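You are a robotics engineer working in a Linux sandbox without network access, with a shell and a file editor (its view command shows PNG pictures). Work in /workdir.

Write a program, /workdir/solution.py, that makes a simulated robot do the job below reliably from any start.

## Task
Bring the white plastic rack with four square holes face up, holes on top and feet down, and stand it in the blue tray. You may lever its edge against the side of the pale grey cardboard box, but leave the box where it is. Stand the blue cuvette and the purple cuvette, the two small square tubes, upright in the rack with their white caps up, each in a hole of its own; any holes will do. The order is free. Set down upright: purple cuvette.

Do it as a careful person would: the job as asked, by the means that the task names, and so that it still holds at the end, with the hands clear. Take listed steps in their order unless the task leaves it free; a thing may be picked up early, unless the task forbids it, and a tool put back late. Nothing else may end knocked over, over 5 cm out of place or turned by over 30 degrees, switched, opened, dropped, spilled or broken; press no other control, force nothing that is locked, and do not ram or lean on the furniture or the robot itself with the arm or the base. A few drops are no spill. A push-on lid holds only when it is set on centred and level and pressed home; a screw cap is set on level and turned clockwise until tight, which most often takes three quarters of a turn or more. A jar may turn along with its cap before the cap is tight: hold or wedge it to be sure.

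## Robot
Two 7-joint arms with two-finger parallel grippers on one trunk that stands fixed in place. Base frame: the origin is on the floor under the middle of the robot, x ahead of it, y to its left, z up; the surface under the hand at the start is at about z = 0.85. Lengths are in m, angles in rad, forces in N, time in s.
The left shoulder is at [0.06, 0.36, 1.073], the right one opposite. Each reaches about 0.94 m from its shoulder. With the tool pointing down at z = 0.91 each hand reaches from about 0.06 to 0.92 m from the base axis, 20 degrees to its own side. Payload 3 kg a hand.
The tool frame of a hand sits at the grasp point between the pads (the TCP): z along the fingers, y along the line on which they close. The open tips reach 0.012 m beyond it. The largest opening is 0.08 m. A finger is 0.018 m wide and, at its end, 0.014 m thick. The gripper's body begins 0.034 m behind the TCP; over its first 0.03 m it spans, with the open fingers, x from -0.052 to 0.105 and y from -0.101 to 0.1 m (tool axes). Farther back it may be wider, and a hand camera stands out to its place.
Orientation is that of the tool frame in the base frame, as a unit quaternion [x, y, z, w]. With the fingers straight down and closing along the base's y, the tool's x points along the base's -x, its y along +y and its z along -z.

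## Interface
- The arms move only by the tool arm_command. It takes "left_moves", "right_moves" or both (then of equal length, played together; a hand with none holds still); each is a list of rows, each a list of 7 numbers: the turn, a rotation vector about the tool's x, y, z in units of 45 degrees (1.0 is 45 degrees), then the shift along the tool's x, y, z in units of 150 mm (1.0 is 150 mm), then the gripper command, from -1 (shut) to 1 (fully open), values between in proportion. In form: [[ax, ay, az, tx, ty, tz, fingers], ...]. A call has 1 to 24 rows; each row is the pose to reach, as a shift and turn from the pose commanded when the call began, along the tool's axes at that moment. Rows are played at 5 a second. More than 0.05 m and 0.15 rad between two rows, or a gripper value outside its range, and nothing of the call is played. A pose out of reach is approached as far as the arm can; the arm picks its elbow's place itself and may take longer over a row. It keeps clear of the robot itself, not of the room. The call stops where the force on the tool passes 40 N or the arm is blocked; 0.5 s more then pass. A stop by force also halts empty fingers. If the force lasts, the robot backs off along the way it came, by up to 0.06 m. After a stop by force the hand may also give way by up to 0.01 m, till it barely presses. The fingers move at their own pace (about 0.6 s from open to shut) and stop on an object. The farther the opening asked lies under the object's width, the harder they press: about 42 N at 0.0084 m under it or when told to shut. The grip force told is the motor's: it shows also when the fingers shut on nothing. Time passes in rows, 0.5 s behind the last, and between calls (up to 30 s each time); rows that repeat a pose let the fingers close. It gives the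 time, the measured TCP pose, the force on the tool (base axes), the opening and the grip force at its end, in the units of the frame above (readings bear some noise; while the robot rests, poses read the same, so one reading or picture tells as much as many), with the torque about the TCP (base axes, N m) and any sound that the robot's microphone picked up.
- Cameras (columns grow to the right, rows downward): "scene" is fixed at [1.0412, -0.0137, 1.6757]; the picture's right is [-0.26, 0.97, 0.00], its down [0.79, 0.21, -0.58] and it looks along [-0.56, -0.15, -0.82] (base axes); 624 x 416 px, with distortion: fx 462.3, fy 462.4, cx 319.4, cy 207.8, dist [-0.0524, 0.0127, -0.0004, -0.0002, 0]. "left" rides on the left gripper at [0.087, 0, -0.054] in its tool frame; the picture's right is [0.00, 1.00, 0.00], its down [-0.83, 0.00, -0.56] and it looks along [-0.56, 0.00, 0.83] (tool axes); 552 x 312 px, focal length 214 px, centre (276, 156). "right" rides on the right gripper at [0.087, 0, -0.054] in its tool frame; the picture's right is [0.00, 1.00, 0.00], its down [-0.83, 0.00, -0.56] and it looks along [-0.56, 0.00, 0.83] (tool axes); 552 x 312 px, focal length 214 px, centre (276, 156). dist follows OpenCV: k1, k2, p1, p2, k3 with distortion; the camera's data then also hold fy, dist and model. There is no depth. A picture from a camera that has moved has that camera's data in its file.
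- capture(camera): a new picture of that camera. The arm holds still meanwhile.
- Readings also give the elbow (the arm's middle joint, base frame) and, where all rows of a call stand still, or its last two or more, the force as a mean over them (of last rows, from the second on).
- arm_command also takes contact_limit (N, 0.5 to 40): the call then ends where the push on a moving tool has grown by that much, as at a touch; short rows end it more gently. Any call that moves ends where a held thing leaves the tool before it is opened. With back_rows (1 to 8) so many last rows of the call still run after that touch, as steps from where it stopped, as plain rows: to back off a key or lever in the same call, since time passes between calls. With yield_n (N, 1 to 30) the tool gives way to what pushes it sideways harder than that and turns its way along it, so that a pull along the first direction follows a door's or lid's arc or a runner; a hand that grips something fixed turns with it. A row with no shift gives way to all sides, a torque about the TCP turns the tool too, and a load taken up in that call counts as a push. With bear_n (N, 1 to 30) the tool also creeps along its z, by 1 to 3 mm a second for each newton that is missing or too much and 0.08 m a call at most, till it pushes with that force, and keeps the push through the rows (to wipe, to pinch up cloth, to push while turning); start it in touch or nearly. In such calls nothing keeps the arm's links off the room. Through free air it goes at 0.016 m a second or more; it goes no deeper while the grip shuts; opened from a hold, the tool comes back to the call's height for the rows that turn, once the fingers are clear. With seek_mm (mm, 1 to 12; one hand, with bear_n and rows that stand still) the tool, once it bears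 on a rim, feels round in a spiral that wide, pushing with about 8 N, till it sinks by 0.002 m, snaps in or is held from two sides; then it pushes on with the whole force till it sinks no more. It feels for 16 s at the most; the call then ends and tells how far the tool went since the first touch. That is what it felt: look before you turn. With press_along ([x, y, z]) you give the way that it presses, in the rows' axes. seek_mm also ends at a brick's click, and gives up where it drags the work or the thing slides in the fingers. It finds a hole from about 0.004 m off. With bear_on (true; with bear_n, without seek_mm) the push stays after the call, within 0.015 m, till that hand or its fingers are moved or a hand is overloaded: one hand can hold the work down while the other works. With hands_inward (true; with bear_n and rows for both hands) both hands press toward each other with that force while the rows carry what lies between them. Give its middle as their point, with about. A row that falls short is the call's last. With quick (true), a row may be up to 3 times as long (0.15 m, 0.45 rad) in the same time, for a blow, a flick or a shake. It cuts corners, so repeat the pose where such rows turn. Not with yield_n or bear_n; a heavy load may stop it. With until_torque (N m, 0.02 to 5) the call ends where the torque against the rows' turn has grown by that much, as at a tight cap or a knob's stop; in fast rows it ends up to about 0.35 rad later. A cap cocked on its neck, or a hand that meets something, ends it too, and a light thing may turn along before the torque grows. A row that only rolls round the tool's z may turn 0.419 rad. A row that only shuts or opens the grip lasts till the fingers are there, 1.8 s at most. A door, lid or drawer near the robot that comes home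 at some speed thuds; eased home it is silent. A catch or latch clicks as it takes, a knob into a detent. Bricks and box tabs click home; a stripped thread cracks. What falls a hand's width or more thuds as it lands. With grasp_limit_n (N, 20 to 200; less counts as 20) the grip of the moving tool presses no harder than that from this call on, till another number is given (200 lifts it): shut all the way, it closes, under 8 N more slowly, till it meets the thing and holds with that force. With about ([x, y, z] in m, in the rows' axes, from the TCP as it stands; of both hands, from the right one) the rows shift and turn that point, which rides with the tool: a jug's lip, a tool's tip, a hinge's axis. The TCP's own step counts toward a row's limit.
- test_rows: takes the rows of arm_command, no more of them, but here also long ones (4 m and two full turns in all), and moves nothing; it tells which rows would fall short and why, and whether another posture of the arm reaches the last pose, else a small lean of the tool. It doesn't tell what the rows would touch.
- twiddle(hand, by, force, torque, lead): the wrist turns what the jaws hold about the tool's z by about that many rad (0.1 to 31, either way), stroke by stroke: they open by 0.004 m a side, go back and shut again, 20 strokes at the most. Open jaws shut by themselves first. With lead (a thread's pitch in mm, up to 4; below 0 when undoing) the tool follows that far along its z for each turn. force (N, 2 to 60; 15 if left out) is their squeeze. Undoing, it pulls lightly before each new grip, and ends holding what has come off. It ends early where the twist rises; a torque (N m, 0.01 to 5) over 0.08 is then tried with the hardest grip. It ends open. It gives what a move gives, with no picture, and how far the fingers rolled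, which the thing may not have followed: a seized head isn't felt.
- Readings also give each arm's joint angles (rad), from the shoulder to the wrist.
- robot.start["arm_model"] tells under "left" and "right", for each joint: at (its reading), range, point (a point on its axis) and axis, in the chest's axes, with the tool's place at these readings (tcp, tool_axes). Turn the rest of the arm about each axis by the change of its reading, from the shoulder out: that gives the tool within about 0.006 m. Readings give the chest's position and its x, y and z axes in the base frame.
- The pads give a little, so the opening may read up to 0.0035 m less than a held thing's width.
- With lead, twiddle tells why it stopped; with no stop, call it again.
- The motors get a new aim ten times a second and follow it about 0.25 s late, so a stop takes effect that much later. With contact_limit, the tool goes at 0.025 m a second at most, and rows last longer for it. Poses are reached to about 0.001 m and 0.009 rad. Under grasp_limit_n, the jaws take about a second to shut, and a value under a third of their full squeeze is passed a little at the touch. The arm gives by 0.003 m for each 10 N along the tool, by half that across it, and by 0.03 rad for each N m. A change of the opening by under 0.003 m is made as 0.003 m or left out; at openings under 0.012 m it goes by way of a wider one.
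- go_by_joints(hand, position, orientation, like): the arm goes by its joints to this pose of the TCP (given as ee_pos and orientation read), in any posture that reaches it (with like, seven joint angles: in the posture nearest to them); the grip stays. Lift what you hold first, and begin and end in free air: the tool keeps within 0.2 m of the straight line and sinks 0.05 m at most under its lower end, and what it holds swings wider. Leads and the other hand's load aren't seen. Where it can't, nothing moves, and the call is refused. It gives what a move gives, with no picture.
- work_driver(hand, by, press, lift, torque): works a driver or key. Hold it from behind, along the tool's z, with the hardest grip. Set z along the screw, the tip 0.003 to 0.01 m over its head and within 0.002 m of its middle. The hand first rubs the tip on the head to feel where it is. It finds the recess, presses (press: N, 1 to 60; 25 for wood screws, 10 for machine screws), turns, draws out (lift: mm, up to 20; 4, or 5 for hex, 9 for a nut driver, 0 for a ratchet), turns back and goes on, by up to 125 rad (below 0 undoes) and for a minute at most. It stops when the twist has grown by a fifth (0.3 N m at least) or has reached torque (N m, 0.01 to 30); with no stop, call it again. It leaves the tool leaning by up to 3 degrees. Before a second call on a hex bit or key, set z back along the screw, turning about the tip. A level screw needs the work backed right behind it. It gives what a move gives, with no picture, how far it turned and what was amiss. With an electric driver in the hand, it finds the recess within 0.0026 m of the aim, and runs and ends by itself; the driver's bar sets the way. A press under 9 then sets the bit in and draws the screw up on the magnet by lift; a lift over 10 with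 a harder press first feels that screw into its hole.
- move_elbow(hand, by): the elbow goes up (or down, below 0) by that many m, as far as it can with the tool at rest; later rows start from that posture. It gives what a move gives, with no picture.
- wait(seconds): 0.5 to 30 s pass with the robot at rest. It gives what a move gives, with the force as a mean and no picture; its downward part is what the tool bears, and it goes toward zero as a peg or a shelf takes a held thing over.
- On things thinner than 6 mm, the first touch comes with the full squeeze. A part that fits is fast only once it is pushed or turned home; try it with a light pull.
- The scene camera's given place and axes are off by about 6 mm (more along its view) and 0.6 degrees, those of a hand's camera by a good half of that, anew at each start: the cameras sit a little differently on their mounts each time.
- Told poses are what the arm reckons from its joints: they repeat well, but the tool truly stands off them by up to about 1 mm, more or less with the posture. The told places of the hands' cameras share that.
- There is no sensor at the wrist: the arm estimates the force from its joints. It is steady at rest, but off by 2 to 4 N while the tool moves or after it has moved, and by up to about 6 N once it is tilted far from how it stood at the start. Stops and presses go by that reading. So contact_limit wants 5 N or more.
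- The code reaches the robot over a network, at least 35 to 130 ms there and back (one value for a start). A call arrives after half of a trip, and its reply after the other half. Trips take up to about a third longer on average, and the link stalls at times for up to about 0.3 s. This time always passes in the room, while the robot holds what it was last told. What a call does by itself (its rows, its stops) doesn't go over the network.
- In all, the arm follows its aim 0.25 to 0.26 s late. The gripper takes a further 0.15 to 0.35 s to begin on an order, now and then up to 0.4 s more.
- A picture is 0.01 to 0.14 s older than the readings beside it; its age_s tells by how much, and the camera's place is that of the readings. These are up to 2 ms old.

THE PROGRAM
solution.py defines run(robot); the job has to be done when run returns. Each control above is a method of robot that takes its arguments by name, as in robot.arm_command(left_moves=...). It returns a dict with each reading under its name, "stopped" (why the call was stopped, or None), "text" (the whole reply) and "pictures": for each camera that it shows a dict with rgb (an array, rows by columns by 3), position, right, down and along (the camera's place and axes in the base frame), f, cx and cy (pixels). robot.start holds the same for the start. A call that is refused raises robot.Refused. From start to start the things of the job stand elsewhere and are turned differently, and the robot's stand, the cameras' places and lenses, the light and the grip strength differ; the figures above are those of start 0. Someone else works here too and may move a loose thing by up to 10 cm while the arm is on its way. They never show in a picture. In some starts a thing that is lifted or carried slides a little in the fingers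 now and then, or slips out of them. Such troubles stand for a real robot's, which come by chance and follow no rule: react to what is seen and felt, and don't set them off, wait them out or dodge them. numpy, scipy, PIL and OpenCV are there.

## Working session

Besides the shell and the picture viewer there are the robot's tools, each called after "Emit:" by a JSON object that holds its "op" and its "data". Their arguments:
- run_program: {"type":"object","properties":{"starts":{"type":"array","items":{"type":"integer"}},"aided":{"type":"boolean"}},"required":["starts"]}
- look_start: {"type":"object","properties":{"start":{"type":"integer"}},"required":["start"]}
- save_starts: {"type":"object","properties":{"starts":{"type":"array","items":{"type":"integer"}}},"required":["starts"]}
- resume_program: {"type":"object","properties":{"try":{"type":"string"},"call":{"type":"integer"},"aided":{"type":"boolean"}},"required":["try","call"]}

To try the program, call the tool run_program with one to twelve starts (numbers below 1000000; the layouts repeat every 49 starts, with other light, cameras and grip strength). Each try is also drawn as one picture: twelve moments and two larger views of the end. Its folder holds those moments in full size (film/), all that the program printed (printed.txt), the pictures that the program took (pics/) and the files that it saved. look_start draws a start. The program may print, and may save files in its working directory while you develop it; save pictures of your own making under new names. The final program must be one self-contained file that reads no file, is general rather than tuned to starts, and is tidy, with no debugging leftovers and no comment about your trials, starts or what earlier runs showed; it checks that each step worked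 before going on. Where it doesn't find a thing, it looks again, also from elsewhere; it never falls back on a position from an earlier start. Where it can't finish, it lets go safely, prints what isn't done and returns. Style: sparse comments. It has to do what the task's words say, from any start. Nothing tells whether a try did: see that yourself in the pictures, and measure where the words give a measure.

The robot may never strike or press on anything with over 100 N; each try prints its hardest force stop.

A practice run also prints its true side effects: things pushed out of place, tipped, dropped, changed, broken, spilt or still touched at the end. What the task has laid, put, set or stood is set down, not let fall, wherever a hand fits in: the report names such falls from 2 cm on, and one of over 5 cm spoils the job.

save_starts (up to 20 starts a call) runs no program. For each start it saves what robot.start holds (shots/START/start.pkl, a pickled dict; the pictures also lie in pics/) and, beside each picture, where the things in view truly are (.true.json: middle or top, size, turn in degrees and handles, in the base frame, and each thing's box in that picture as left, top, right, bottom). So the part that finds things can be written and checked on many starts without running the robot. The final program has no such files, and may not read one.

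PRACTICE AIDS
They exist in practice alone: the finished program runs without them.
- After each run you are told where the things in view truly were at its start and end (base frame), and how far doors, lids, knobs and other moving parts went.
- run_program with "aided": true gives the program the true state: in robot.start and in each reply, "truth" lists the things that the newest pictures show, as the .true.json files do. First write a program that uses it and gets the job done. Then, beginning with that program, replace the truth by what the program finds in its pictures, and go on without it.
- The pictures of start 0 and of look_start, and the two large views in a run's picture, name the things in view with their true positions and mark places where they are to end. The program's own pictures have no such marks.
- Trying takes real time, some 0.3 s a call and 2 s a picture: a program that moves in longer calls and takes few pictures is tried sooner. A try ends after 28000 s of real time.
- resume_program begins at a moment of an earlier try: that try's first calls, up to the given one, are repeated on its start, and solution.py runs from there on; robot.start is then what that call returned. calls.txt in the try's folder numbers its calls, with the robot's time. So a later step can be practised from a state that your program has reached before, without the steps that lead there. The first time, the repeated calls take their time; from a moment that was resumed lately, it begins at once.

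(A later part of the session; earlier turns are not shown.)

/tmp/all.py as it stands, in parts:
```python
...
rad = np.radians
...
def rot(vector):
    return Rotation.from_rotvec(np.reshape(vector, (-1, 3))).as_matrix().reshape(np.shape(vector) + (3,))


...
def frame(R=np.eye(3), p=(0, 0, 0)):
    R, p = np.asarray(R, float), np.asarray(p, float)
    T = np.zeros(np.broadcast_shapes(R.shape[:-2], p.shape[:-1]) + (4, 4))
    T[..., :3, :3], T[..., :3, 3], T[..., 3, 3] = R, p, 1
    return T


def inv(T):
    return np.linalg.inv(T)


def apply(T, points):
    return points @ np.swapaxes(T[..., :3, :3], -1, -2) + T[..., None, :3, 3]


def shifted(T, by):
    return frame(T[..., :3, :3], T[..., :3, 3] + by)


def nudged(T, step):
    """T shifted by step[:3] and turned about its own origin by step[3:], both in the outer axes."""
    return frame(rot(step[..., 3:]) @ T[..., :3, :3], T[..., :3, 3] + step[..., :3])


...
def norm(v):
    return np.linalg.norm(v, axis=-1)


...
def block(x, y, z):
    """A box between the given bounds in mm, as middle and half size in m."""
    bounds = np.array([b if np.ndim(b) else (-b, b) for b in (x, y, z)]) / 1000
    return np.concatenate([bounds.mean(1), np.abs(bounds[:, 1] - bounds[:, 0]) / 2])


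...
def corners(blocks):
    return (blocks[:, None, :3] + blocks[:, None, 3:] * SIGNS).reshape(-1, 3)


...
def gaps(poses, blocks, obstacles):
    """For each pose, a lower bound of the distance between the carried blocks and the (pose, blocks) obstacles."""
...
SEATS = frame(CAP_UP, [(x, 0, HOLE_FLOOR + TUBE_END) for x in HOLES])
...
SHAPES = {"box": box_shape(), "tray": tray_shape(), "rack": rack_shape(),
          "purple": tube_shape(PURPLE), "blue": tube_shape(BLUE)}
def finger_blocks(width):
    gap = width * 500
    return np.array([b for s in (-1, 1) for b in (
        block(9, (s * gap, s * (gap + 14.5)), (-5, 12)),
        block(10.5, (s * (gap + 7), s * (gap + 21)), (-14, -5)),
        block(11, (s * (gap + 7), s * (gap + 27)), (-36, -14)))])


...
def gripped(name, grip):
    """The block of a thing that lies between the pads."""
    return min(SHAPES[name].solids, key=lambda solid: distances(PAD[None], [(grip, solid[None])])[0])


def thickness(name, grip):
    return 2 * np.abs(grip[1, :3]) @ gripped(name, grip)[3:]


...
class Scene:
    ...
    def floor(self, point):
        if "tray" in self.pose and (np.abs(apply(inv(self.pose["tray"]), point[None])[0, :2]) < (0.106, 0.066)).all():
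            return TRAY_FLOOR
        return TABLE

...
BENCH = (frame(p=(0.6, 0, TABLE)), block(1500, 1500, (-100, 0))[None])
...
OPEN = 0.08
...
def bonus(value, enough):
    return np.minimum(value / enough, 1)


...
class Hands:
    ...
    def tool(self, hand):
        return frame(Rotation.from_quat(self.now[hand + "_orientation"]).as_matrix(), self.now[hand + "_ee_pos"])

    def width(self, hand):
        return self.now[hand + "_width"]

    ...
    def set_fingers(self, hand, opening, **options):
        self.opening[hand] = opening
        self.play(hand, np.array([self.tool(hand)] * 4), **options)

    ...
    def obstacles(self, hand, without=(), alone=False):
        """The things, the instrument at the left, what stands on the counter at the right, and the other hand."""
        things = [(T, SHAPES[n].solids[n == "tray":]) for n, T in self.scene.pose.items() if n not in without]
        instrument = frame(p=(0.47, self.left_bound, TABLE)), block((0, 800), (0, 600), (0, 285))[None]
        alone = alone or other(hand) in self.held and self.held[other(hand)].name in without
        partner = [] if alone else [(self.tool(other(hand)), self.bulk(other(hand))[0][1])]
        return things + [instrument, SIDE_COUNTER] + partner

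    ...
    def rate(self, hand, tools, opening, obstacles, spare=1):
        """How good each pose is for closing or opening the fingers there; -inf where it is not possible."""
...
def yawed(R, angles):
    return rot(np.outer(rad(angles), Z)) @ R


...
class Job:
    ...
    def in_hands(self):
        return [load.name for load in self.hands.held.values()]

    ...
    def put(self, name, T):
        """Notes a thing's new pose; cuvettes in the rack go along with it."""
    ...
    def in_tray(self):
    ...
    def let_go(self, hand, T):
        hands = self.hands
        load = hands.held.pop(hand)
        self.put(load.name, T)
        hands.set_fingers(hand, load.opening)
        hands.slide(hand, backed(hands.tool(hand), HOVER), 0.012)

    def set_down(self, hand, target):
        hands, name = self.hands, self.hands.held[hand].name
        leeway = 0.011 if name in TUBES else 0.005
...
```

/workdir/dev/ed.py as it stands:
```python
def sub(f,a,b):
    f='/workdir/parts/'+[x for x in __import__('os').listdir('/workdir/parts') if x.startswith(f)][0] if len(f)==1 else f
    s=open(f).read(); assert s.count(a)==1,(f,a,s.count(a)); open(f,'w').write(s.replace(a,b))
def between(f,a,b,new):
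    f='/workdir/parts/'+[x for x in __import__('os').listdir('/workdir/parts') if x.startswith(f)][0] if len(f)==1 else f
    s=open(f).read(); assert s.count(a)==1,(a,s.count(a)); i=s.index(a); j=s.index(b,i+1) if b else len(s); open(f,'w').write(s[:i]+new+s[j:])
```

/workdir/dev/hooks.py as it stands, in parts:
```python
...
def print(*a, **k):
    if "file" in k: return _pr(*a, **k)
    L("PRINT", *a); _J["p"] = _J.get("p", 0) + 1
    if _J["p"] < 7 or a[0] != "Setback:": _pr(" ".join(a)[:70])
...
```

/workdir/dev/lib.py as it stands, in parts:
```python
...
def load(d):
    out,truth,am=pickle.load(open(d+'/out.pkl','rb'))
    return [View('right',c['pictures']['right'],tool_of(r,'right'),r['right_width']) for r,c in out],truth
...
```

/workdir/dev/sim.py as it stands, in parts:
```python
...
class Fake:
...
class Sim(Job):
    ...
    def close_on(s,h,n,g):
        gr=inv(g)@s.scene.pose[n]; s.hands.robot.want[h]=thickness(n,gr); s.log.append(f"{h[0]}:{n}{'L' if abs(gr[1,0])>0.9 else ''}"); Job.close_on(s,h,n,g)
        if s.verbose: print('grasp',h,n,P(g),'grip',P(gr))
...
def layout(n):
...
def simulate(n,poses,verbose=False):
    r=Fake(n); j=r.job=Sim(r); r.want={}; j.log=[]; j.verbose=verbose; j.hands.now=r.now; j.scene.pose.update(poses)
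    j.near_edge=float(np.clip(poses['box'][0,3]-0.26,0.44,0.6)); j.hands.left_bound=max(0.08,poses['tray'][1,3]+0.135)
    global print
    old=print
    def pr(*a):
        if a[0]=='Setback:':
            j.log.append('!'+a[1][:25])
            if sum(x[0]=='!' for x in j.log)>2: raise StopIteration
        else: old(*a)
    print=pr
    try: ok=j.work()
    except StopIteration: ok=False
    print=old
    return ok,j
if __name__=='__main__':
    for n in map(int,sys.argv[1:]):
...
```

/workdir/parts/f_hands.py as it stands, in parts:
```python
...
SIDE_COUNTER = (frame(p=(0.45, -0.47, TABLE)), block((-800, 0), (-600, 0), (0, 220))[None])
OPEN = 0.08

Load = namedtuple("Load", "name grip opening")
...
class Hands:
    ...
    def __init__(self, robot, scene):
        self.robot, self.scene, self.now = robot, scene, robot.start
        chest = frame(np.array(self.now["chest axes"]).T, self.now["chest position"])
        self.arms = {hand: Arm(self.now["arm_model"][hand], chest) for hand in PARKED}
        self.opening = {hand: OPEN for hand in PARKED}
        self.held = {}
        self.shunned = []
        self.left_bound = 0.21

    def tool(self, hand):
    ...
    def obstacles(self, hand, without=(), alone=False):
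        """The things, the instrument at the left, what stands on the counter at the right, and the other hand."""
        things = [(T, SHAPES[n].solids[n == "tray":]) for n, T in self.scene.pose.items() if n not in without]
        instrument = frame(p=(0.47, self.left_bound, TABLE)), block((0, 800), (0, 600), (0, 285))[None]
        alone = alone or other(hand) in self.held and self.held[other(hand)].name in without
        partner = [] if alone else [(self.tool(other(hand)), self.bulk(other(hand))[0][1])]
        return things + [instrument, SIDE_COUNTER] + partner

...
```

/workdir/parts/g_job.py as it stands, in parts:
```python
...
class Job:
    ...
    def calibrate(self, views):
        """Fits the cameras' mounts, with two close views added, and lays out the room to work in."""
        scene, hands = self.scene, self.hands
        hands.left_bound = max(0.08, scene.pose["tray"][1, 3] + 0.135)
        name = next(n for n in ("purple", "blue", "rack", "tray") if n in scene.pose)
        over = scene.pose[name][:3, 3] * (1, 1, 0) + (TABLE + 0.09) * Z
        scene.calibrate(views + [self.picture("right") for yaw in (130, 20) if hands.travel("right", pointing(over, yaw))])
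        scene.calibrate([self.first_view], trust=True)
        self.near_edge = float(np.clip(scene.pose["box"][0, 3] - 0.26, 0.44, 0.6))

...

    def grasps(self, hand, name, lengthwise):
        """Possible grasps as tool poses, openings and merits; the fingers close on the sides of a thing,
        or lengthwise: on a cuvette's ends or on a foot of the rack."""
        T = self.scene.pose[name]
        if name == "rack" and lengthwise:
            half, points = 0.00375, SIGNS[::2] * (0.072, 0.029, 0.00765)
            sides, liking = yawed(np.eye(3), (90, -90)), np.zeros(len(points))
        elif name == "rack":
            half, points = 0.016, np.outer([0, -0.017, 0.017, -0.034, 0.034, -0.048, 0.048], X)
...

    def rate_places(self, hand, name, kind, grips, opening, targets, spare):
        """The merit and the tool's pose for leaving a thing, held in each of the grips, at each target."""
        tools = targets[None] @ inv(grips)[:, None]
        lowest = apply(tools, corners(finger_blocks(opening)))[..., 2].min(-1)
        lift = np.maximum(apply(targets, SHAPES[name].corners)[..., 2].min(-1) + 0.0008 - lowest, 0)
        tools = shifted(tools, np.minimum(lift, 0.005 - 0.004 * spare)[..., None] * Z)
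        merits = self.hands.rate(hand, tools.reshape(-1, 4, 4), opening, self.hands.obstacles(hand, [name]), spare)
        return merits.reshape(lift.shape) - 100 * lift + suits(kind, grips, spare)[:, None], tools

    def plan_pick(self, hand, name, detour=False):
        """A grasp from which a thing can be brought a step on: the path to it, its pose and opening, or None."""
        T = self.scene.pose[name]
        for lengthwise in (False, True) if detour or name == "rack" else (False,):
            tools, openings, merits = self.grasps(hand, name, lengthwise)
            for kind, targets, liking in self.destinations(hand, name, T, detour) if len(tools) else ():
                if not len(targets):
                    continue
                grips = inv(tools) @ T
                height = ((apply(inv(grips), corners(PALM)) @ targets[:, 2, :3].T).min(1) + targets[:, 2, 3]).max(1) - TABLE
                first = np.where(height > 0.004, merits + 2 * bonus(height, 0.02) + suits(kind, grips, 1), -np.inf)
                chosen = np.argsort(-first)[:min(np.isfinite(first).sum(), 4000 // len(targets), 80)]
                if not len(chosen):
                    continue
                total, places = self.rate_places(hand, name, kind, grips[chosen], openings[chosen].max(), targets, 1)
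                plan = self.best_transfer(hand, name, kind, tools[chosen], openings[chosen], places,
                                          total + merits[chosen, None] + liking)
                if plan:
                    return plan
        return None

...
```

```bash
cd /workdir && python3 - <<'E'
exec(open('dev/ed.py').read())
sub('g','''        self.put(load.name, T)
        hands.set_fingers(hand, load.opening)
        hands.slide''','''        self.put(load.name, T)
        wide = min(load.opening + 0.02, OPEN)
        roomy = np.isfinite(hands.rate(hand, shifted(hands.tool(hand), 0.001 * Z)[None], wide, hands.obstacles(hand), 0))
        hands.set_fingers(hand, hands.width(hand) + 0.004)
        hands.set_fingers(hand, wide if roomy[0] else load.opening)
        hands.slide''')
E
cat dev/lib.py; cat > dev/drops.py <<'E'
import sys
src=open('/workdir/dev/sim.py').read().split("if __name__")[0]
exec(src)
def rest(xy,yaw,things):
    # lowest resting pose over pitch
    pitch=rad(np.arange(-60,61,1.5)); R=rot(yaw*Z)@rot(np.outer(pitch,Y))
    lo,hi=np.full(len(R),0.85),np.full(len(R),0.95)
    for _ in range(12):
        m=(lo+hi)/2; T=frame(R,np.column_stack([np.tile(xy,(len(R),1)),m]))
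        free=gaps(T,SHAPES['blue'].solids,things)>-0.0001
        lo,hi=np.where(free,lo,m),np.where(free,m,hi)
    i=np.argmin(hi+1e-4*np.abs(pitch)); return frame(R[i],(*xy,hi[i]))
def case(seed):
    g=np.random.default_rng(seed); n=int(g.integers(49)); o=layout(n)
    r=Fake(n); j=r.job=Sim(r); j.scene.pose.update(o); j.scene.pose.pop('rack')
    t,l=j.in_tray(); o['rack']=t[np.argmax(l)]
    if g.random()<0.6: o['blue']=o['rack']@SEATS[g.integers(4)]
    mode=g.choice(['tray','tray','tray','bench'])
    things=[BENCH]+[(T,SHAPES[k].solids) for k,T in o.items() if k!='purple']
    while True:
        xy=apply(o['tray'],(g.uniform(-1,1,3)*(0.125,0.085,0))[None])[0,:2] if mode=='tray' else np.array([o['box'][0,3]-0.36+g.uniform(0,0.3),g.uniform(-0.45,0.0)])
        T=rest(xy,g.uniform(0,6.28),things)
        if T[2,3]<0.875 or T[2,3]<0.883 and abs(T[2,0])<0.05 and g.random()<0.3: break
    o['purple']=T; return n,o,mode
if __name__=='__main__':
  for seed in map(int,sys.argv[1:]):
    n,o,mode=case(seed); t=time.time(); T=inv(o['tray'])@o['purple']; w=o['purple'].copy(); Tr=inv(o['rack'])@w
    ok,j=simulate(n,o,len(sys.argv)==2)
    print(seed,'L%d'%n,'OK ' if ok else 'BAD',mode,'xy',(w[:2,3]*1000).round(),'tray',(T[:2,3]*1000).round(),'rack',(Tr[:2,3]*1000).round(),'ax',Tr[:3,0].round(1),'z%.0f'%(w[2,3]*1000-850),' '.join(j.log).replace('r:',''),'%.0fs'%(time.time()-t),flush=True)
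E
export OMP_NUM_THREADS=1; (timeout 550 python3 dev/drops.py $(seq 0 2 58) > /tmp/d0.txt 2>&1 &  timeout 550 python3 dev/drops.py $(seq 1 2 59) > /tmp/d1.txt 2>&1; wait); cat /tmp/d0.txt /tmp/d1.txt | sort -n | cut -c1-200
```

```text
import sys,glob,pickle,os
src=''.join(open(f).read() for f in sorted(glob.glob('/workdir/parts/*.py')))
exec(compile(src,'/tmp/all.py','exec'),globals()); open('/tmp/all.py','w').write(src)
NAMES={'box':'box of spare lamps','tray':'blue specimen tray','rack':'cuvette rack','purple':'purple cuvette','blue':'blue cuvette'}
def tool_of(r,h): return frame(Rotation.from_quat(r[h+'_orientation']).as_matrix(),r[h+'_ee_pos'])
def load(d):
    out,truth,am=pickle.load(open(d+'/out.pkl','rb'))
    return [View('right',c['pictures']['right'],tool_of(r,'right'),r['right_width']) for r,c in out],truth
def true_pose(n,t):
    yaw=rad(t['yaw']); p=t['centre']
    if n in('box','tray'): return frame(rot(Z*yaw),p)
    if n in TUBES: return frame(rot(Z*np.pi/2),[p[0],p[1],0.8564])
    if t['tilt']==180: return frame(rot(Z*yaw)@rot(X*np.pi),p)
    return frame(rot(Z*yaw)@rot(Y*rad(t['tilt'])),p)
def draw(view,cam,things,S=2,found=False):
    im=cv2.resize(view.rgb[:,:,::-1].astype(np.uint8),None,fx=S,fy=S,interpolation=cv2.INTER_CUBIC)
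    for n,T in things.items():
        sh=SHAPES[n]; M=inv(cam)@T
        m=view.match(sh,M,[(SHAPES[o],inv(cam)@U) for o,U in things.items() if o!=n],2)
        r,pts,_=view.misses(sh,M,m)
        for u,rr,s in zip(view.pixels(pts),r,m[3]):
            cv2.circle(im,tuple(int(round(a*16)) for a in (u+0.5)*S-0.5),int(16*max(1,S/3)),(0,200,0) if abs(rr)<1.2 and s>0.2 else (0,0,255),-1,cv2.LINE_AA,4)
    return im
0 L41 OK  tray xy [ 545. -161.] tray [-121.   53.] rack [-121.   53.] ax [-0.7  0.5 -0.5] z18 purple >benchF purple >bench purple >hole v3 3s
1 L23 BAD tray xy [649. -22.] tray [-89.  76.] rack [-89.  91.] ax [-0.4 -0.7  0.5] z21 blue >bench blue >hole v3 !nothing can be grasped v3 !nothing can be grasped v3 !nothing can be grasped 4s
2 L41 OK  tray xy [ 584. -151.] tray [-102.   17.] rack [-102.   17.] ax [ 0.9 -0.1 -0.5] z22 purple >benchF purple >bench purple >hole v3 3s
3 L39 OK  tray xy [ 473. -101.] tray [ 21. -69.] rack [ 21. -69.] ax [-1.   0.3  0. ] z22 purple >bench purple >hole v3 2s
4 L35 OK  bench xy [ 464. -177.] tray [-108.  164.] rack [-108.  164.] ax [0.8 0.6 0. ] z6 purple >bench purple >hole v3 2s
5 L32 OK  bench xy [ 595. -321.] tray [182. 348.] rack [167. 348.] ax [-0.9 -0.4  0. ] z6 blue >bench blue >hole v2 purple >benchF purple >bench purple >hole v2 5s
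6 L21 OK  bench xy [552.  -6.] tray [13. 64.] rack [13. 64.] ax [-0.8  0.6  0. ] z22 purple >bench purple >hole v3 2s
7 L46 BAD tray xy [658.  12.] tray [ 69. -47.] rack [ 69. -47.] ax [-0.8 -0.6  0.2] z18 blue >bench blue >hole v3 !nothing can be grasped v3 !nothing can be grasped v3 !nothing can be grasped 3s
8 L35 BAD tray xy [ 571. -100.] tray [-45.  49.] rack [-45.  49.] ax [0.7 0.7 0.3] z17 blue >bench blue >hole v3 !nothing can be grasped v3 !nothing can be grasped v3 !nothing can be grasped 3s
9 L20 BAD tray xy [524. -62.] tray [69. 37.] rack [69. 37.] ax [-0.7  0.7  0. ] z15 !nothing can be grasped v3 !nothing can be grasped v3 !nothing can be grasped 2s
10 L38 OK  bench xy [ 535. -219.] tray [-180.  104.] rack [-180.  104.] ax [ 0.9 -0.5  0. ] z6 purple >bench purple >hole v3 2s
11 L6 BAD tray xy [858.  30.] tray [-118.  -60.] rack [-133.  -60.] ax [-0.6 -0.5 -0.6] z20 !nothing can be grasped v1 !nothing can be grasped v1 !nothing can be grasped 3s
12 L30 OK  tray xy [665.  87.] tray [-78. -55.] rack [-78. -55.] ax [-0.4 -0.9  0.2] z20 blue >bench blue >hole v3 purple >benchF purple >bench purple >hole v3 4s
13 L43 OK  bench xy [ 683. -332.] tray [-414. -180.] rack [-414. -180.] ax [ 0.4 -0.9  0. ] z6 blue >bench blue >hole v3 purple >benchF purple >bench purple >hole v3 4s
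14 L7 OK  tray xy [ 584. -178.] tray [-109.   25.] rack [-109.   25.] ax [0.6 0.8 0. ] z22 purple >bench purple >hole v3 2s
15 L45 BAD tray xy [815.  89.] tray [-39. -77.] rack [-54. -62.] ax [-0.5 -0.6 -0.6] z21 blue >bench blue >hole v3 !nothing can be grasped v2 !nothing can be grasped v2 !nothing can be grasped 5s
16 L26 OK  bench xy [ 544. -170.] tray [-72.  81.] rack [-72.  66.] ax [ 0.2 -0.9  0.5] z18 purple >bench purple >hole v3 2s
17 L36 BAD tray xy [568.  67.] tray [-33. -48.] rack [-33. -48.] ax [ 0.8 -0.6  0.3] z17 !nothing can be grasped v3 !nothing can be grasped v3 !nothing can be grasped 2s
18 L43 BAD tray xy [562.  23.] tray [-55. -71.] rack [-55. -71.] ax [-0.4  0.9  0. ] z22 blue >bench blue >hole v3 !nothing can be grasped v3 !nothing can be grasped v3 !nothing can be grasped 4s
19 L28 OK  tray xy [662.  76.] tray [-57. -75.] rack [-57. -75.] ax [0.1 0.8 0.6] z21 purple >hole v3 blue >bench blue >hole v3 3s
20 L43 OK  bench xy [ 597. -266.] tray [-344.  -96.] rack [-344.  -96.] ax [ 0.4 -0.9  0. ] z6 purple >benchF purple >bench purple >hole v3 3s
21 L14 OK  bench xy [ 603. -410.] tray [-101. -394.] rack [-101. -409.] ax [-0.8 -0.7  0. ] z6 blue >bench blue >hole v3 purple >benchF purple >bench purple >hole v3 4s
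22 L37 OK  bench xy [ 686. -243.] tray [-162.  -10.] rack [-162.  -25.] ax [-0. -1.  0.] z6 purple >benchF purple >bench purple >hole v3 3s
23 L1 OK  tray xy [698.  52.] tray [-93. -66.] rack [-93. -66.] ax [-0.8  0.6  0. ] z22 purple >bench purple >hole v3 blue >bench blue >hole v3 4s
24 L18 OK  bench xy [ 592. -196.] tray [ -96. -178.] rack [ -96. -178.] ax [-1.  -0.3  0. ] z6 purple >bench purple >hole v3 2s
25 L24 OK  tray xy [512. -59.] tray [-33. -85.] rack [-33. -85.] ax [ 1. -0.  0.] z6 purpleL >benchF purple >bench purple >hole v3 3s
26 L42 BAD tray xy [558.  50.] tray [53. 53.] rack [53. 53.] ax [-0.5 -0.8 -0.3] z19 !nothing can be grasped v3 !nothing can be grasped v3 !nothing can be grasped 1s
27 L0 OK  bench xy [537. -31.] tray [118.  26.] rack [118.  26.] ax [-0.3  0.8  0.5] z19 purple >hole v3 1s
28 L32 OK  bench xy [ 670. -436.] tray [ 99. 457.] rack [ 84. 457.] ax [-0.9 -0.4  0. ] z6 blue >bench blue >hole v2 purple >bench purple >hole v2 4s
29 L45 BAD tray xy [836.  76.] tray [-59. -63.] rack [-74. -48.] ax [ 0.7 -0.7  0. ] z22 !nothing can be grasped v1 !nothing can be grasped v1 !nothing can be grasped 2s
30 L5 BAD tray xy [653.  60.] tray [23. 48.] rack [23. 48.] ax [-0.6  0.8  0.3] z17 !nothing can be grasped v3 !nothing can be grasped v3 !nothing can be grasped 2s
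31 L26 BAD tray xy [ 602. -111.] tray [-7. 30.] rack [-7. 15.] ax [ 0.4 -0.9  0. ] z30 !nothing can be grasped v3 !nothing can be grasped v3 !nothing can be grasped 2s
32 L43 OK  tray xy [459.  30.] tray [-44.  32.] rack [-44.  32.] ax [-0.2 -0.8  0.6] z25 purple >hole v3 1s
33 L43 OK  bench xy [ 516. -185.] tray [-261.  -18.] rack [-261.  -18.] ax [0.8 0.6 0. ] z6 purple >bench purple >hole v3 2s
34 L3 OK  tray xy [454. -50.] tray [95. 68.] rack [95. 68.] ax [-1.   0.1  0. ] z22 purple >bench purple >hole v3 blue >bench blue >hole v3 4s
35 L5 OK  bench xy [ 724. -406.] tray [ 166. -401.] rack [ 166. -401.] ax [1.  0.2 0. ] z6 purple >bench purple >hole v3 2s
36 L18 BAD tray xy [634.  20.] tray [-24.  31.] rack [-24.  31.] ax [-1.  -0.1  0. ] z10 !nothing can be grasped v3 !nothing can be grasped v3 !nothing can be grasped 2s
37 L7 OK  tray xy [ 575. -177.] tray [-108.   34.] rack [-108.   34.] ax [0.3 1.  0. ] z22 purple >bench purple >hole v3 blue >benchF blue >bench blue >hole v3 5s
38 L12 OK  tray xy [ 504. -114.] tray [34. 74.] rack [34. 74.] ax [-0.3  0.9 -0.2] z22 purple >bench purple >hole v3 2s
39 L47 OK  bench xy [ 532. -189.] tray [141. 169.] rack [141. 169.] ax [-0.3  1.   0. ] z6 purple >bench purple >hole v3 2s
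40 L27 BAD tray xy [682. -37.] tray [110. -75.] rack [110. -75.] ax [ 0.7 -0.5 -0.5] z21 blue >bench blue >hole v3 !nothing can be grasped v3 !nothing can be grasped v3 !nothing can be grasped 4s
41 L32 OK  bench xy [478. -78.] tray [315. 113.] rack [300. 113.] ax [-0.6  0.8  0. ] z6 purple >bench purple >hole v2 blue >bench blue >hole v2 5s
42 L4 OK  tray xy [669. -51.] tray [ 49. -69.] rack [ 49. -69.] ax [ 0.1 -1.   0. ] z22 purple >benchF purple >bench purple >hole v3 3s
43 L24 OK  tray xy [633.  36.] tray [85. 15.] rack [85. 15.] ax [ 0. -1.  0.] z10 purpleL >benchF purple >bench purple >hole v3 3s
44 L32 OK  tray xy [687.  78.] tray [117. -57.] rack [102. -57.] ax [-0.4 -0.8  0.5] z21 purple >benchF purple >bench purple >hole v2 3s
45 L45 BAD tray xy [807. -18.] tray [-23.  29.] rack [-38.  44.] ax [-0.5  0.9  0. ] z10 !nothing can be grasped v3 !nothing can be grasped v3 !nothing can be grasped 2s
46 L24 BAD tray xy [581.  97.] tray [30. 74.] rack [30. 74.] ax [-0.7 -0.7  0. ] z22 !nothing can be grasped v3 !nothing can be grasped v3 !nothing can be grasped 2s
47 L4 OK  tray xy [610. -51.] tray [ -9. -67.] rack [ -9. -67.] ax [-0.4  0.9  0. ] z22 purple >bench purple >hole v3 blue >bench blue >hole v3 4s
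48 L6 BAD tray xy [710. -40.] tray [ 7. 46.] rack [-8. 46.] ax [-0.6 -0.8 -0.3] z17 !nothing can be grasped v3 !nothing can be grasped v3 !nothing can be grasped 2s
49 L2 OK  tray xy [507.  41.] tray [31. 26.] rack [31. 26.] ax [ 0.1 -0.8  0.6] z25 purple >hole v3 1s
50 L38 OK  bench xy [ 510. -200.] tray [-165.  132.] rack [-165.  132.] ax [0.4 0.9 0. ] z6 purple >bench purple >hole v3 blue >benchF blue >bench blue >hole v3 5s
51 L18 OK  tray xy [587.  32.] tray [-69.  49.] rack [-69.  49.] ax [ 0.2 -1.  -0.2] z20 purple >benchF purple >bench purple >hole v3 3s
52 L47 OK  tray xy [805. -43.] tray [-123.    9.] rack [-123.    9.] ax [ 0.8 -0.5  0.4] z17 purple >bench purple >hole v3 2s
53 L37 OK  tray xy [ 611. -118.] tray [-42.  74.] rack [-42.  59.] ax [-0.9  0.4  0. ] z22 purple >bench purple >hole v3 blue >bench blue >hole v3 3s
54 L15 BAD tray xy [560. 102.] tray [ 19. -70.] rack [ 19. -70.] ax [0.5 0.9 0. ] z22 !nothing can be grasped v3 !nothing can be grasped v3 !nothing can be grasped 2s
55 L47 OK  bench xy [ 506. -346.] tray [160. 327.] rack [160. 327.] ax [1. 0. 0.] z6 blue >bench blue >hole v3 purple >bench purple >hole v3 4s
56 L17 BAD bench xy [ 657. -205.] tray [141.  45.] rack [141.  45.] ax [-1.   0.1  0. ] z6 !nothing can be grasped v3 !nothing can be grasped v3 !nothing can be grasped 2s
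57 L3 OK  bench xy [ 542. -273.] tray [-12. 282.] rack [-12. 282.] ax [-0.5 -0.9  0. ] z6 purple >bench purple >hole v3 2s
58 L24 BAD tray xy [482. -23.] tray [-64. -50.] rack [-64. -50.] ax [ 0.6  0.8 -0.3] z18 blue >bench blue >hole v3 !nothing can be grasped v3 !nothing can be grasped v3 !nothing can be grasped 3s
59 L38 OK  tray xy [ 672. -158.] tray [-96. -21.] rack [-96. -21.] ax [ 0.9 -0.4 -0.2] z21 blue >benchF blue >bench blue >hole v3 purpleL >benchF purple >bench purple >hole v3 6s
```

```bash
cd /workdir && python3 - <<'E'
import json,glob
for n in (0,6,16,22,38,45,12,30):
    tr={}
    for f in glob.glob(f'shots/{n}/pics/*.true.json'):
        j=json.load(open(f))
        for t in (j if isinstance(j,list) else j.get('things',j.get('truth'))): tr[t['name']]=t
    print(n,[ (k,v.get('centre'),v.get('size')) for k,v in tr.items() if 'spectro' in k or 'box' in k or 'blue cuv' in k])
print(tr.keys()); print({k:v for k,v in tr.items() if 'spectro' in k})
E
python3 - <<'E'
from PIL import Image
a=Image.open('/workdir/start0/pics/000_scene.png').convert('RGB').resize((936,624)); b=Image.open('/workdir/shots/0/pics/000_left.png').convert('RGB').resize((1104,624))
W=Image.new('RGB',(2040,624)); W.paste(a,(0,0)); W.paste(b,(936,0)); W.save('/tmp/a.png')
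E
```

```text
0 [('blue cuvette', [0.51, -0.124, 0.856], [0.013, 0.013, 0.052]), ('prism spectrometer telescope', [0.731, 0.29, 1.041], None)]
6 [('blue cuvette', [0.51, -0.124, 0.856], [0.013, 0.013, 0.052])]
16 [('blue cuvette', [0.56, -0.124, 0.856], [0.013, 0.013, 0.052]), ('prism spectrometer telescope', [0.781, 0.29, 1.041], None), ('spectrometer cover', [0.905, 0.297, 0.997], None), ('box of spare lamps', [0.85, -0.2, 0.91], [0.18, 0.14, 0.12])]
22 [('blue cuvette', [0.41, -0.124, 0.856], [0.013, 0.013, 0.052]), ('prism spectrometer telescope', [0.631, 0.29, 1.041], None), ('spectrometer cover', [0.755, 0.297, 0.997], None), ('prism spectrometer', [0.868, 0.305, 0.99], [0.395, 0.27, 0.28]), ('box of spare lamps', [0.7, -0.2, 0.91], [0.18, 0.14, 0.12])]
38 [('blue cuvette', [0.56, -0.124, 0.856], [0.013, 0.013, 0.052]), ('prism spectrometer telescope', [0.781, 0.29, 1.041], None), ('spectrometer cover', [0.906, 0.297, 0.997], None), ('box of spare lamps', [0.851, -0.2, 0.91], [0.18, 0.14, 0.12])]
45 [('blue cuvette', [0.51, -0.124, 0.856], [0.013, 0.013, 0.052])]
12 [('blue cuvette', [0.51, -0.174, 0.856], [0.013, 0.013, 0.052]), ('prism spectrometer telescope', [0.731, 0.24, 1.041], None), ('spectrometer cover', [0.855, 0.247, 0.997], None)]
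30 [('blue cuvette', [0.51, -0.124, 0.856], [0.013, 0.013, 0.052]), ('prism spectrometer telescope', [0.731, 0.29, 1.041], None), ('spectrometer cover', [0.855, 0.297, 0.997], None)]
dict_keys(['cuvette rack', 'coupon tray', 'blue cuvette', 'purple cuvette', 'prism spectrometer telescope', 'blue specimen tray', 'spectrometer cover'])
{'prism spectrometer telescope': {'name': 'prism spectrometer telescope', 'centre': [0.731, 0.29, 1.041], 'handles': [[0.66, 0.29, 1.075]], 'moves': 'turns', 'axis': [0.0, 0.0, -1.0], 'pivot': [0.89, 0.29, 0.95], 'now': 0.0, 'shut_open': [0.0, 70.0], 'box': [368, 182, 511, 312]}, 'spectrometer cover': {'name': 'spectrometer cover', 'centre': [0.855, 0.297, 0.997], 'corners': [[0.567, 0.115, 0.85], [1.15, 0.215, 0.85], [1.055, 0.551, 0.906], [0.657, 0.438, 0.878]], 'top_z': 1.122, 'own_corners': [[1.055, 0.551, 0.906], [0.666, 0.385, 0.854], [0.567, 0.115, 0.85], [1.15, 0.215, 0.85]], 'lies_open': 0.42, 'box': [276, 82, 548, 312]}}
```

View /tmp/a.png

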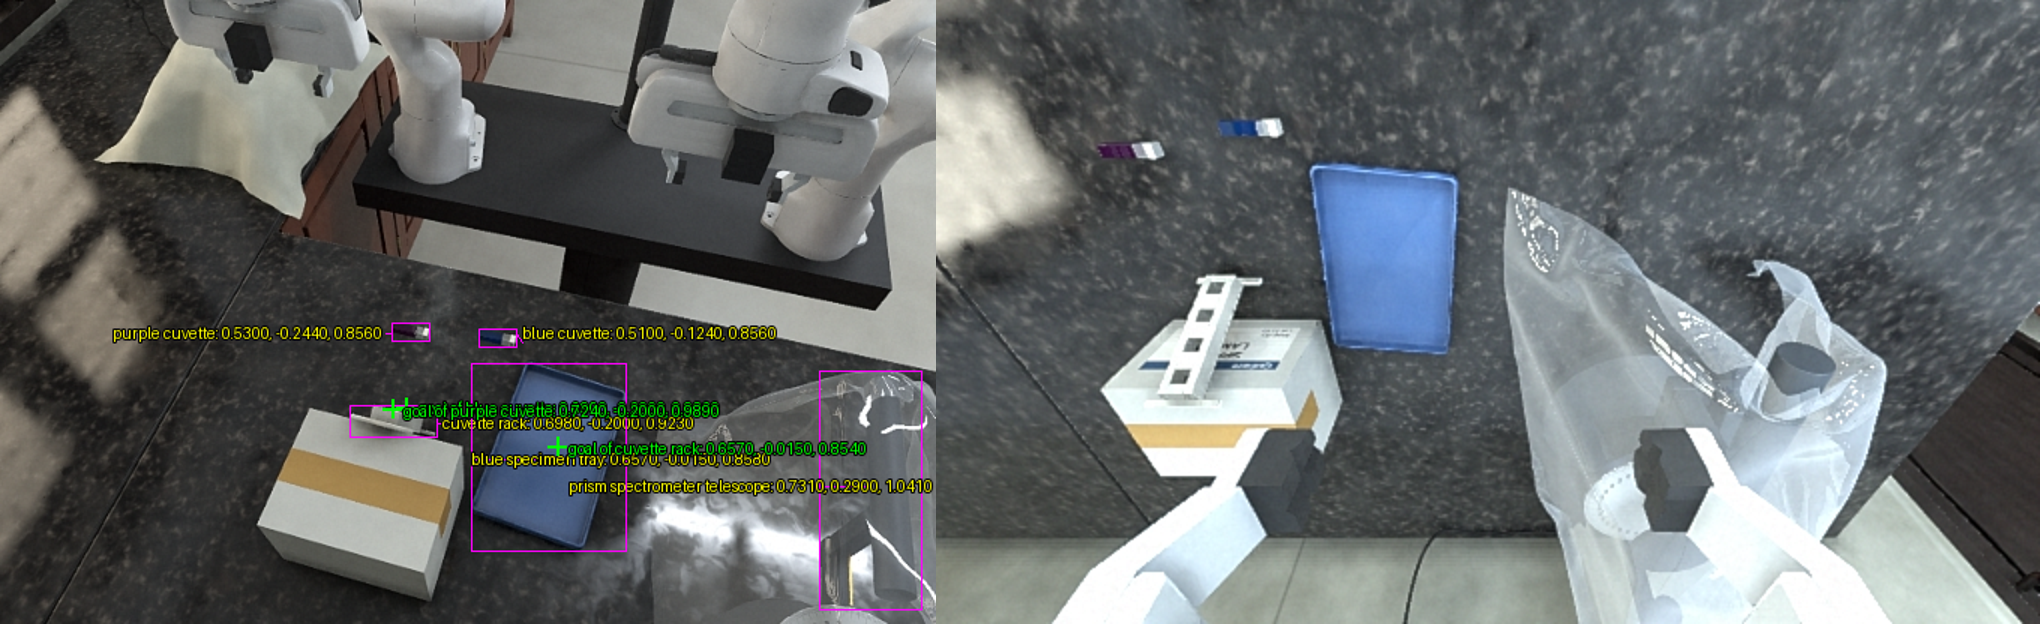

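```bash
cd /workdir && grep -n left_bound parts/* dev/*.py | cut -c1-160; python3 - <<'E'
exec(open('dev/ed.py').read())
sub('f','''        self.left_bound = 0.21
''','''        self.instrument = frame(p=(0.47, 0.1, TABLE))
''')
sub('f','''        instrument = frame(p=(0.47, self.left_bound, TABLE)), block((0, 800), (0, 600), (0, 285))[None]
''','''        instrument = [(self.instrument @ place, solid[None]) for place, solid in INSTRUMENT]
''')
sub('f','things + [instrument, SIDE_COUNTER] + partner','things + instrument + [SIDE_COUNTER] + partner')
sub('f','''OPEN = 0.08
''','''INSTRUMENT = [(np.eye(4), block((0, 800), (110, 600), (0, 285))),
              (frame(rot(-0.38 * X)), block((0, 800), (0, 200), (0, 300)))]
OPEN = 0.08
''')
sub('g','''        hands.left_bound = max(0.08, scene.pose["tray"][1, 3] + 0.135)
''','''        hands.instrument = frame(p=scene.pose["box"][:3, 3] * (1, 1, 0) + (-0.25, 0.315, TABLE))
''')
s=open('dev/sim.py').read().replace("j.hands.left_bound=max(0.08,poses['tray'][1,3]+0.135)","j.hands.instrument=frame(p=poses['box'][:3,3]*(1,1,0)+(-0.25,0.315,TABLE))"); open('dev/sim.py','w').write(s)
E
export OMP_NUM_THREADS=1; B="1 7 8 9 11 15 17 18 26 29 30"; C="31 36 40 45 46 48 54 56 58"; (timeout 550 python3 dev/drops.py $B > /tmp/d0.txt 2>&1 &  timeout 550 python3 dev/drops.py $C > /tmp/d1.txt 2>&1; wait); cat /tmp/d0.txt /tmp/d1.txt | sort -n | cut -c1-150
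```

```text
parts/f_hands.py:40:        self.left_bound = 0.21
parts/f_hands.py:110:        instrument = frame(p=(0.47, self.left_bound, TABLE)), block((0, 800), (0, 600), (0, 285))[None]
parts/g_job.py:178:        hands.left_bound = max(0.08, scene.pose["tray"][1, 3] + 0.135)
dev/sim.py:48:    j.near_edge=float(np.clip(poses['box'][0,3]-0.26,0.44,0.6)); j.hands.left_bound=max(0.08,poses['tray'][1,3]+0.135)
1 L23 OK  tray xy [649. -22.] tray [-89.  76.] rack [-89.  91.] ax [-0.4 -0.7  0.5] z21 purple >hole v3 blue >benchF blue >bench blue >hole v3 4s
7 L46 BAD tray xy [658.  12.] tray [ 69. -47.] rack [ 69. -47.] ax [-0.8 -0.6  0.2] z18 blue >bench blue >hole v3 !nothing can be grasped v3 !nothing 
8 L35 BAD tray xy [ 571. -100.] tray [-45.  49.] rack [-45.  49.] ax [0.7 0.7 0.3] z17 blue >bench blue >hole v3 !nothing can be grasped v3 !nothing c
9 L20 BAD tray xy [524. -62.] tray [69. 37.] rack [69. 37.] ax [-0.7  0.7  0. ] z15 !nothing can be grasped v3 !nothing can be grasped v3 !nothing can
11 L6 BAD tray xy [858.  30.] tray [-118.  -60.] rack [-133.  -60.] ax [-0.6 -0.5 -0.6] z20 !nothing can be grasped v1 !nothing can be grasped v1 !not
15 L45 BAD tray xy [815.  89.] tray [-39. -77.] rack [-54. -62.] ax [-0.5 -0.6 -0.6] z21 blue >bench blue >hole v3 !nothing can be grasped v2 !nothing
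17 L36 BAD tray xy [568.  67.] tray [-33. -48.] rack [-33. -48.] ax [ 0.8 -0.6  0.3] z17 !nothing can be grasped v3 !nothing can be grasped v3 !nothin
18 L43 BAD tray xy [562.  23.] tray [-55. -71.] rack [-55. -71.] ax [-0.4  0.9  0. ] z22 blue >bench blue >hole v3 !nothing can be grasped v3 !nothing
26 L42 BAD tray xy [558.  50.] tray [53. 53.] rack [53. 53.] ax [-0.5 -0.8 -0.3] z19 !nothing can be grasped v3 !nothing can be grasped v3 !nothing ca
29 L45 BAD tray xy [836.  76.] tray [-59. -63.] rack [-74. -48.] ax [ 0.7 -0.7  0. ] z22 !nothing can be grasped v1 !nothing can be grasped v1 !nothin
30 L5 BAD tray xy [653.  60.] tray [23. 48.] rack [23. 48.] ax [-0.6  0.8  0.3] z17 !nothing can be grasped v3 !nothing can be grasped v3 !nothing can
31 L26 BAD tray xy [ 602. -111.] tray [-7. 30.] rack [-7. 15.] ax [ 0.4 -0.9  0. ] z30 !nothing can be grasped v3 !nothing can be grasped v3 !nothing 
36 L18 BAD tray xy [634.  20.] tray [-24.  31.] rack [-24.  31.] ax [-1.  -0.1  0. ] z10 !nothing can be grasped v3 !nothing can be grasped v3 !nothin
40 L27 BAD tray xy [682. -37.] tray [110. -75.] rack [110. -75.] ax [ 0.7 -0.5 -0.5] z21 blue >bench blue >hole v3 !nothing can be grasped v3 !nothing
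45 L45 BAD tray xy [807. -18.] tray [-23.  29.] rack [-38.  44.] ax [-0.5  0.9  0. ] z10 !nothing can be grasped v3 !nothing can be grasped v3 !nothin
46 L24 BAD tray xy [581.  97.] tray [30. 74.] rack [30. 74.] ax [-0.7 -0.7  0. ] z22 !nothing can be grasped v3 !nothing can be grasped v3 !nothing ca
48 L6 BAD tray xy [710. -40.] tray [ 7. 46.] rack [-8. 46.] ax [-0.6 -0.8 -0.3] z17 !nothing can be grasped v3 !nothing can be grasped v3 !nothing can
54 L15 BAD tray xy [560. 102.] tray [ 19. -70.] rack [ 19. -70.] ax [0.5 0.9 0. ] z22 !nothing can be grasped v3 !nothing can be grasped v3 !nothing c
56 L17 BAD bench xy [ 657. -205.] tray [141.  45.] rack [141.  45.] ax [-1.   0.1  0. ] z6 !nothing can be grasped v3 !nothing can be grasped v3 !noth
58 L24 BAD tray xy [482. -23.] tray [-64. -50.] rack [-64. -50.] ax [ 0.6  0.8 -0.3] z18 blue >bench blue >hole v3 !nothing can be grasped v3 !nothing
```

```bash
cd /workdir && python3 - <<'E'
exec(open('dev/ed.py').read())
between('g','    def grasps(self, hand, name, lengthwise):','    def rate_places','''    def square_grasps(self, name, lengthwise):
        """Tool poses, their liking and the width to grasp; the fingers close on the sides of a thing,
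        or lengthwise: on a cuvette's ends or on a foot of the rack."""
        T = self.scene.pose[name]
        if name == "rack" and lengthwise:
            width, points = 0.0075, SIGNS[::2] * (0.072, 0.029, 0.00765)
            sides, liking = yawed(np.eye(3), (90, -90)), np.zeros(len(points))
        elif name == "rack":
            width, points = 0.032, np.outer([0, -0.017, 0.017, -0.034, 0.034, -0.048, 0.048], X)
            sides, liking = rot(np.outer(rad([0, 180]), X)), -12 * norm(points)
        elif lengthwise:
            width, points = 2 * TUBE_END, np.outer([0, -0.003, 0.003, -0.005, 0.005], Y)
            sides, liking = yawed(np.eye(3), (90, -90)), -100 * norm(points)
        else:
            width, points = 2 * TUBE_SIDE, np.outer([0.017, 0.02, 0.009, 0, -0.014], X)
            sides, liking = rot(np.outer(rad([0, 90, 180, 270]), X)), np.array([0, -0.1, -0.1, -0.2, -0.4])
        R = (T[:3, :3] @ sides[:, None] @ rot(np.outer(rad(np.arange(0, 360, 5)), Y))).reshape(-1, 3, 3)
        R = R[R[:, 2, 2] < (0.3 if name in self.in_hands() else -0.3)]
        tools = frame(R[None], apply(T, points)[:, None] - R @ PAD).reshape(-1, 4, 4)
        askew = np.arccos(np.minimum(np.abs(tools[:, :3, 2] @ T[:3, :3]).max(1), 1))
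        liking = np.repeat(liking, len(R)) - 1.2 * askew
        if name == "rack":
            liking += 1.5 * bonus(norm(apply(inv(T) @ tools, CAMERA[None])[:, 0, 1:]), 0.055)
        return tools, liking, width

    def grasps(self, hand, name, lengthwise, loosely):
        """Possible grasps as tool poses, openings and merits; loose ones are higher up, aside or askew,
        for a thing that is hemmed in and turns into line as the fingers shut."""
        T, obstacles, random = self.scene.pose[name], self.hands.obstacles(hand), self.scene.random
        tools, liking, width = self.square_grasps(name, lengthwise)
        raised = np.zeros(len(tools))
        if loosely and len(tools):
            i = random.integers(len(tools), size=6000)
            step = random.triangular(-1, 0, 1, (6000, 6)) * (0.007, 0.003 + width / 10, 0, 0, 0.2, 0.25 if lengthwise else 0.6)
            step[:, 3] = random.triangular(-0.3, 0, 0.3, 6000)
            raised = random.uniform(0, 0.007, 6000)
            tools, liking = tools[i] @ nudged(np.eye(4), step), liking[i] - 100 * norm(step[:, :3]) - 3 * norm(step[:, 3:])
        lowest = apply(tools, corners(finger_blocks(width + 0.016)))[:, :, 2].min(1)
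        lift = np.maximum(self.scene.floor(T[:3, 3]) + 0.0012 - lowest, raised)
        tools, liking = shifted(tools, lift[:, None] * Z), liking - 100 * lift
        openings = width + np.array([0.018, 0.008])
        room = np.max([gaps(tools, finger_blocks(opening), obstacles) for opening in openings], 0)
        kept = np.flatnonzero((lift < 0.0075) & (room > 0.001))
        kept = kept[np.argsort(-liking[kept] - bonus(room[kept], 0.008))[:1200]]
        merits = np.array([self.hands.rate(hand, tools[kept], opening, obstacles, 0.7 if loosely else 1)
                           for opening in openings]) + liking[kept]
        good = np.isfinite(merits.max(0))
        return tools[kept][good], openings[merits.argmax(0)][good], merits.max(0)[good]

''')
sub('g','''        for lengthwise in (False, True) if detour or name == "rack" else (False,):
            tools, openings, merits = self.grasps(hand, name, lengthwise)
''','''        ways = [(False, False), (False, True), (True, False), (True, True)]
        for lengthwise, loosely in ways if detour else ways[::2] if name == "rack" else ways[:1]:
            tools, openings, merits = self.grasps(hand, name, lengthwise, loosely)
''')
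E
export OMP_NUM_THREADS=1; B="7 8 9 11 15 17 18 26 29 30"; C="31 36 40 45 46 48 54 56 58"; (timeout 550 python3 dev/drops.py $B > /tmp/d0.txt 2>&1 &  timeout 550 python3 dev/drops.py $C > /tmp/d1.txt 2>&1; wait); cat /tmp/d0.txt /tmp/d1.txt | sort -n | sed 's/!nothing can be grasped/!ng/g' | cut -c1-170
```

```text
7 L46 OK  tray xy [658.  12.] tray [ 69. -47.] rack [ 69. -47.] ax [-0.8 -0.6  0.2] z18 blue >bench blue >hole v3 purple !the fingers did not close v3 purple >bench purpl
8 L35 BAD tray xy [ 571. -100.] tray [-45.  49.] rack [-45.  49.] ax [0.7 0.7 0.3] z17 blue >bench blue >hole v3 purple !the fingers did not close v3 purple !the fingers 
9 L20 BAD tray xy [524. -62.] tray [69. 37.] rack [69. 37.] ax [-0.7  0.7  0. ] z15 purple !the fingers did not close v3 purple !the fingers did not close v3 purple !the 
11 L6 BAD tray xy [858.  30.] tray [-118.  -60.] rack [-133.  -60.] ax [-0.6 -0.5 -0.6] z20 !ng v1 !ng v1 !ng 6s
15 L45 BAD tray xy [815.  89.] tray [-39. -77.] rack [-54. -62.] ax [-0.5 -0.6 -0.6] z21 blue >bench blue >hole v3 !ng v2 !ng v2 !ng 8s
17 L36 BAD tray xy [568.  67.] tray [-33. -48.] rack [-33. -48.] ax [ 0.8 -0.6  0.3] z17 !ng v3 l:purple !the fingers did not close v3 !ng 4s
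18 L43 BAD tray xy [562.  23.] tray [-55. -71.] rack [-55. -71.] ax [-0.4  0.9  0. ] z22 blue >bench blue >hole v3 purple !the fingers did not close v3 purple !the finger
26 L42 OK  tray xy [558.  50.] tray [53. 53.] rack [53. 53.] ax [-0.5 -0.8 -0.3] z19 purple >benchF purple >bench purple >hole v3 3s
29 L45 BAD tray xy [836.  76.] tray [-59. -63.] rack [-74. -48.] ax [ 0.7 -0.7  0. ] z22 !ng v1 !ng v1 !ng 5s
30 L5 BAD tray xy [653.  60.] tray [23. 48.] rack [23. 48.] ax [-0.6  0.8  0.3] z17 purple !the fingers did not close v3 purple !the fingers did not close v3 purple !the 
31 L26 OK  tray xy [ 602. -111.] tray [-7. 30.] rack [-7. 15.] ax [ 0.4 -0.9  0. ] z30 purple >bench purple >hole v3 3s
36 L18 OK  tray xy [634.  20.] tray [-24.  31.] rack [-24.  31.] ax [-1.  -0.1  0. ] z10 purpleL >benchF purple >bench purple >hole v3 3s
40 L27 OK  tray xy [682. -37.] tray [110. -75.] rack [110. -75.] ax [ 0.7 -0.5 -0.5] z21 blue >bench blue >hole v3 purple >benchF purple >bench purple >hole v3 5s
45 L45 BAD tray xy [807. -18.] tray [-23.  29.] rack [-38.  44.] ax [-0.5  0.9  0. ] z10 purple !the fingers did not close v3 purple !the fingers did not close v3 purple 
46 L24 OK  tray xy [581.  97.] tray [30. 74.] rack [30. 74.] ax [-0.7 -0.7  0. ] z22 purple !the fingers did not close v3 purple !the fingers did not close v3 purple >ben
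48 L6 BAD tray xy [710. -40.] tray [ 7. 46.] rack [-8. 46.] ax [-0.6 -0.8 -0.3] z17 purple !the fingers did not close v3 purple !the fingers did not close v3 !ng 3s
54 L15 BAD tray xy [560. 102.] tray [ 19. -70.] rack [ 19. -70.] ax [0.5 0.9 0. ] z22 purple !the fingers did not close v3 purple !the fingers did not close v3 purple !th
56 L17 OK  bench xy [ 657. -205.] tray [141.  45.] rack [141.  45.] ax [-1.   0.1  0. ] z6 purpleL >benchF purple >bench purple >hole v3 3s
58 L24 OK  tray xy [482. -23.] tray [-64. -50.] rack [-64. -50.] ax [ 0.6  0.8 -0.3] z18 blue >bench blue >hole v3 purple >benchF purple >bench purple >hole v3 5s
```

```bash
cd /workdir && python3 - <<'E'
s=open('dev/sim.py').read().replace("s.hands.robot.want[h]=thickness(n,gr)","s.hands.robot.want[h]=2*gripped(n,gr)[3+np.argmax(np.abs(gr[1,:3]))]"); open('dev/sim.py','w').write(s)
E
export OMP_NUM_THREADS=1; (timeout 560 python3 dev/drops.py 8 9 17 18 30 $(seq 60 2 170) > /tmp/d0.txt 2>&1 &  timeout 560 python3 dev/drops.py 45 48 54 7 46 $(seq 61 2 171) > /tmp/d1.txt 2>&1; wait); cat /tmp/d0.txt /tmp/d1.txt | sort -n | sed 's/!nothing can be grasped/!ng/g' | grep -E 'BAD|!|Error|l:' | cut -c1-190; cat /tmp/d0.txt /tmp/d1.txt | wc -l
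```

```text
17 L36 OK  tray xy [568.  67.] tray [-33. -48.] rack [-33. -48.] ax [ 0.8 -0.6  0.3] z17 !ng v3 l:purple >benchF purple >bench purple >hole v3 5s
60 L8 BAD bench xy [ 644. -441.] tray [-53. 389.] rack [-53. 389.] ax [0.8 0.6 0. ] z6 purple >benchF purple >benchF purple >benchF purple >benchF purple >benchF purple >benchF purple >bench
70 L31 BAD tray xy [ 857. -111.] tray [-44.  79.] rack [-59.  94.] ax [ 0.8 -0.4  0.5] z19 blue >bench blue >hole v3 !ng v3 !ng v3 !ng 6s
99 L46 OK  tray xy [585.  51.] tray [118.  20.] rack [118.  20.] ax [ 0.9  0.1 -0.5] z19 !ng v3 purple >benchF purple >bench purple >hole v3 4s
116 L11 BAD tray xy [ 703. -174.] tray [114.  77.] rack [114.  77.] ax [ 0.5 -0.9  0. ] z6 blue >bench blue >hole v3 !ng v3 !ng v3 !ng 5s
117 L6 OK  tray xy [803. -27.] tray [-80.  10.] rack [-95.  10.] ax [ 0.6 -0.8  0.1] z13 l:purple >benchF purple >bench purple >hole v3 3s
128 L34 BAD bench xy [ 511. -414.] tray [483.  78.] rack [483.  78.] ax [ 0.5 -0.8  0. ] z6 purple >benchF purple >benchF purple >benchF purple >benchF purple >benchF purple >benchF purple >
138 L31 BAD tray xy [ 797. -117.] tray [15. 75.] rack [ 0. 90.] ax [0.9 0.4 0. ] z22 blue >bench blue >hole v3 !ng v3 !ng v3 !ng 7s
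166 L45 BAD tray xy [854. -61.] tray [-67.  75.] rack [-82.  90.] ax [ 0.9 -0.5  0. ] z22 !ng v3 !ng v3 !ng 5s
170 L39 BAD bench xy [648. -16.] tray [206. -12.] rack [206. -12.] ax [0.5 0.8 0. ] z6 blue >bench blue >hole v3 purple >benchF purple >benchF purple >benchF purple >benchF purple >benchF pu
122
```

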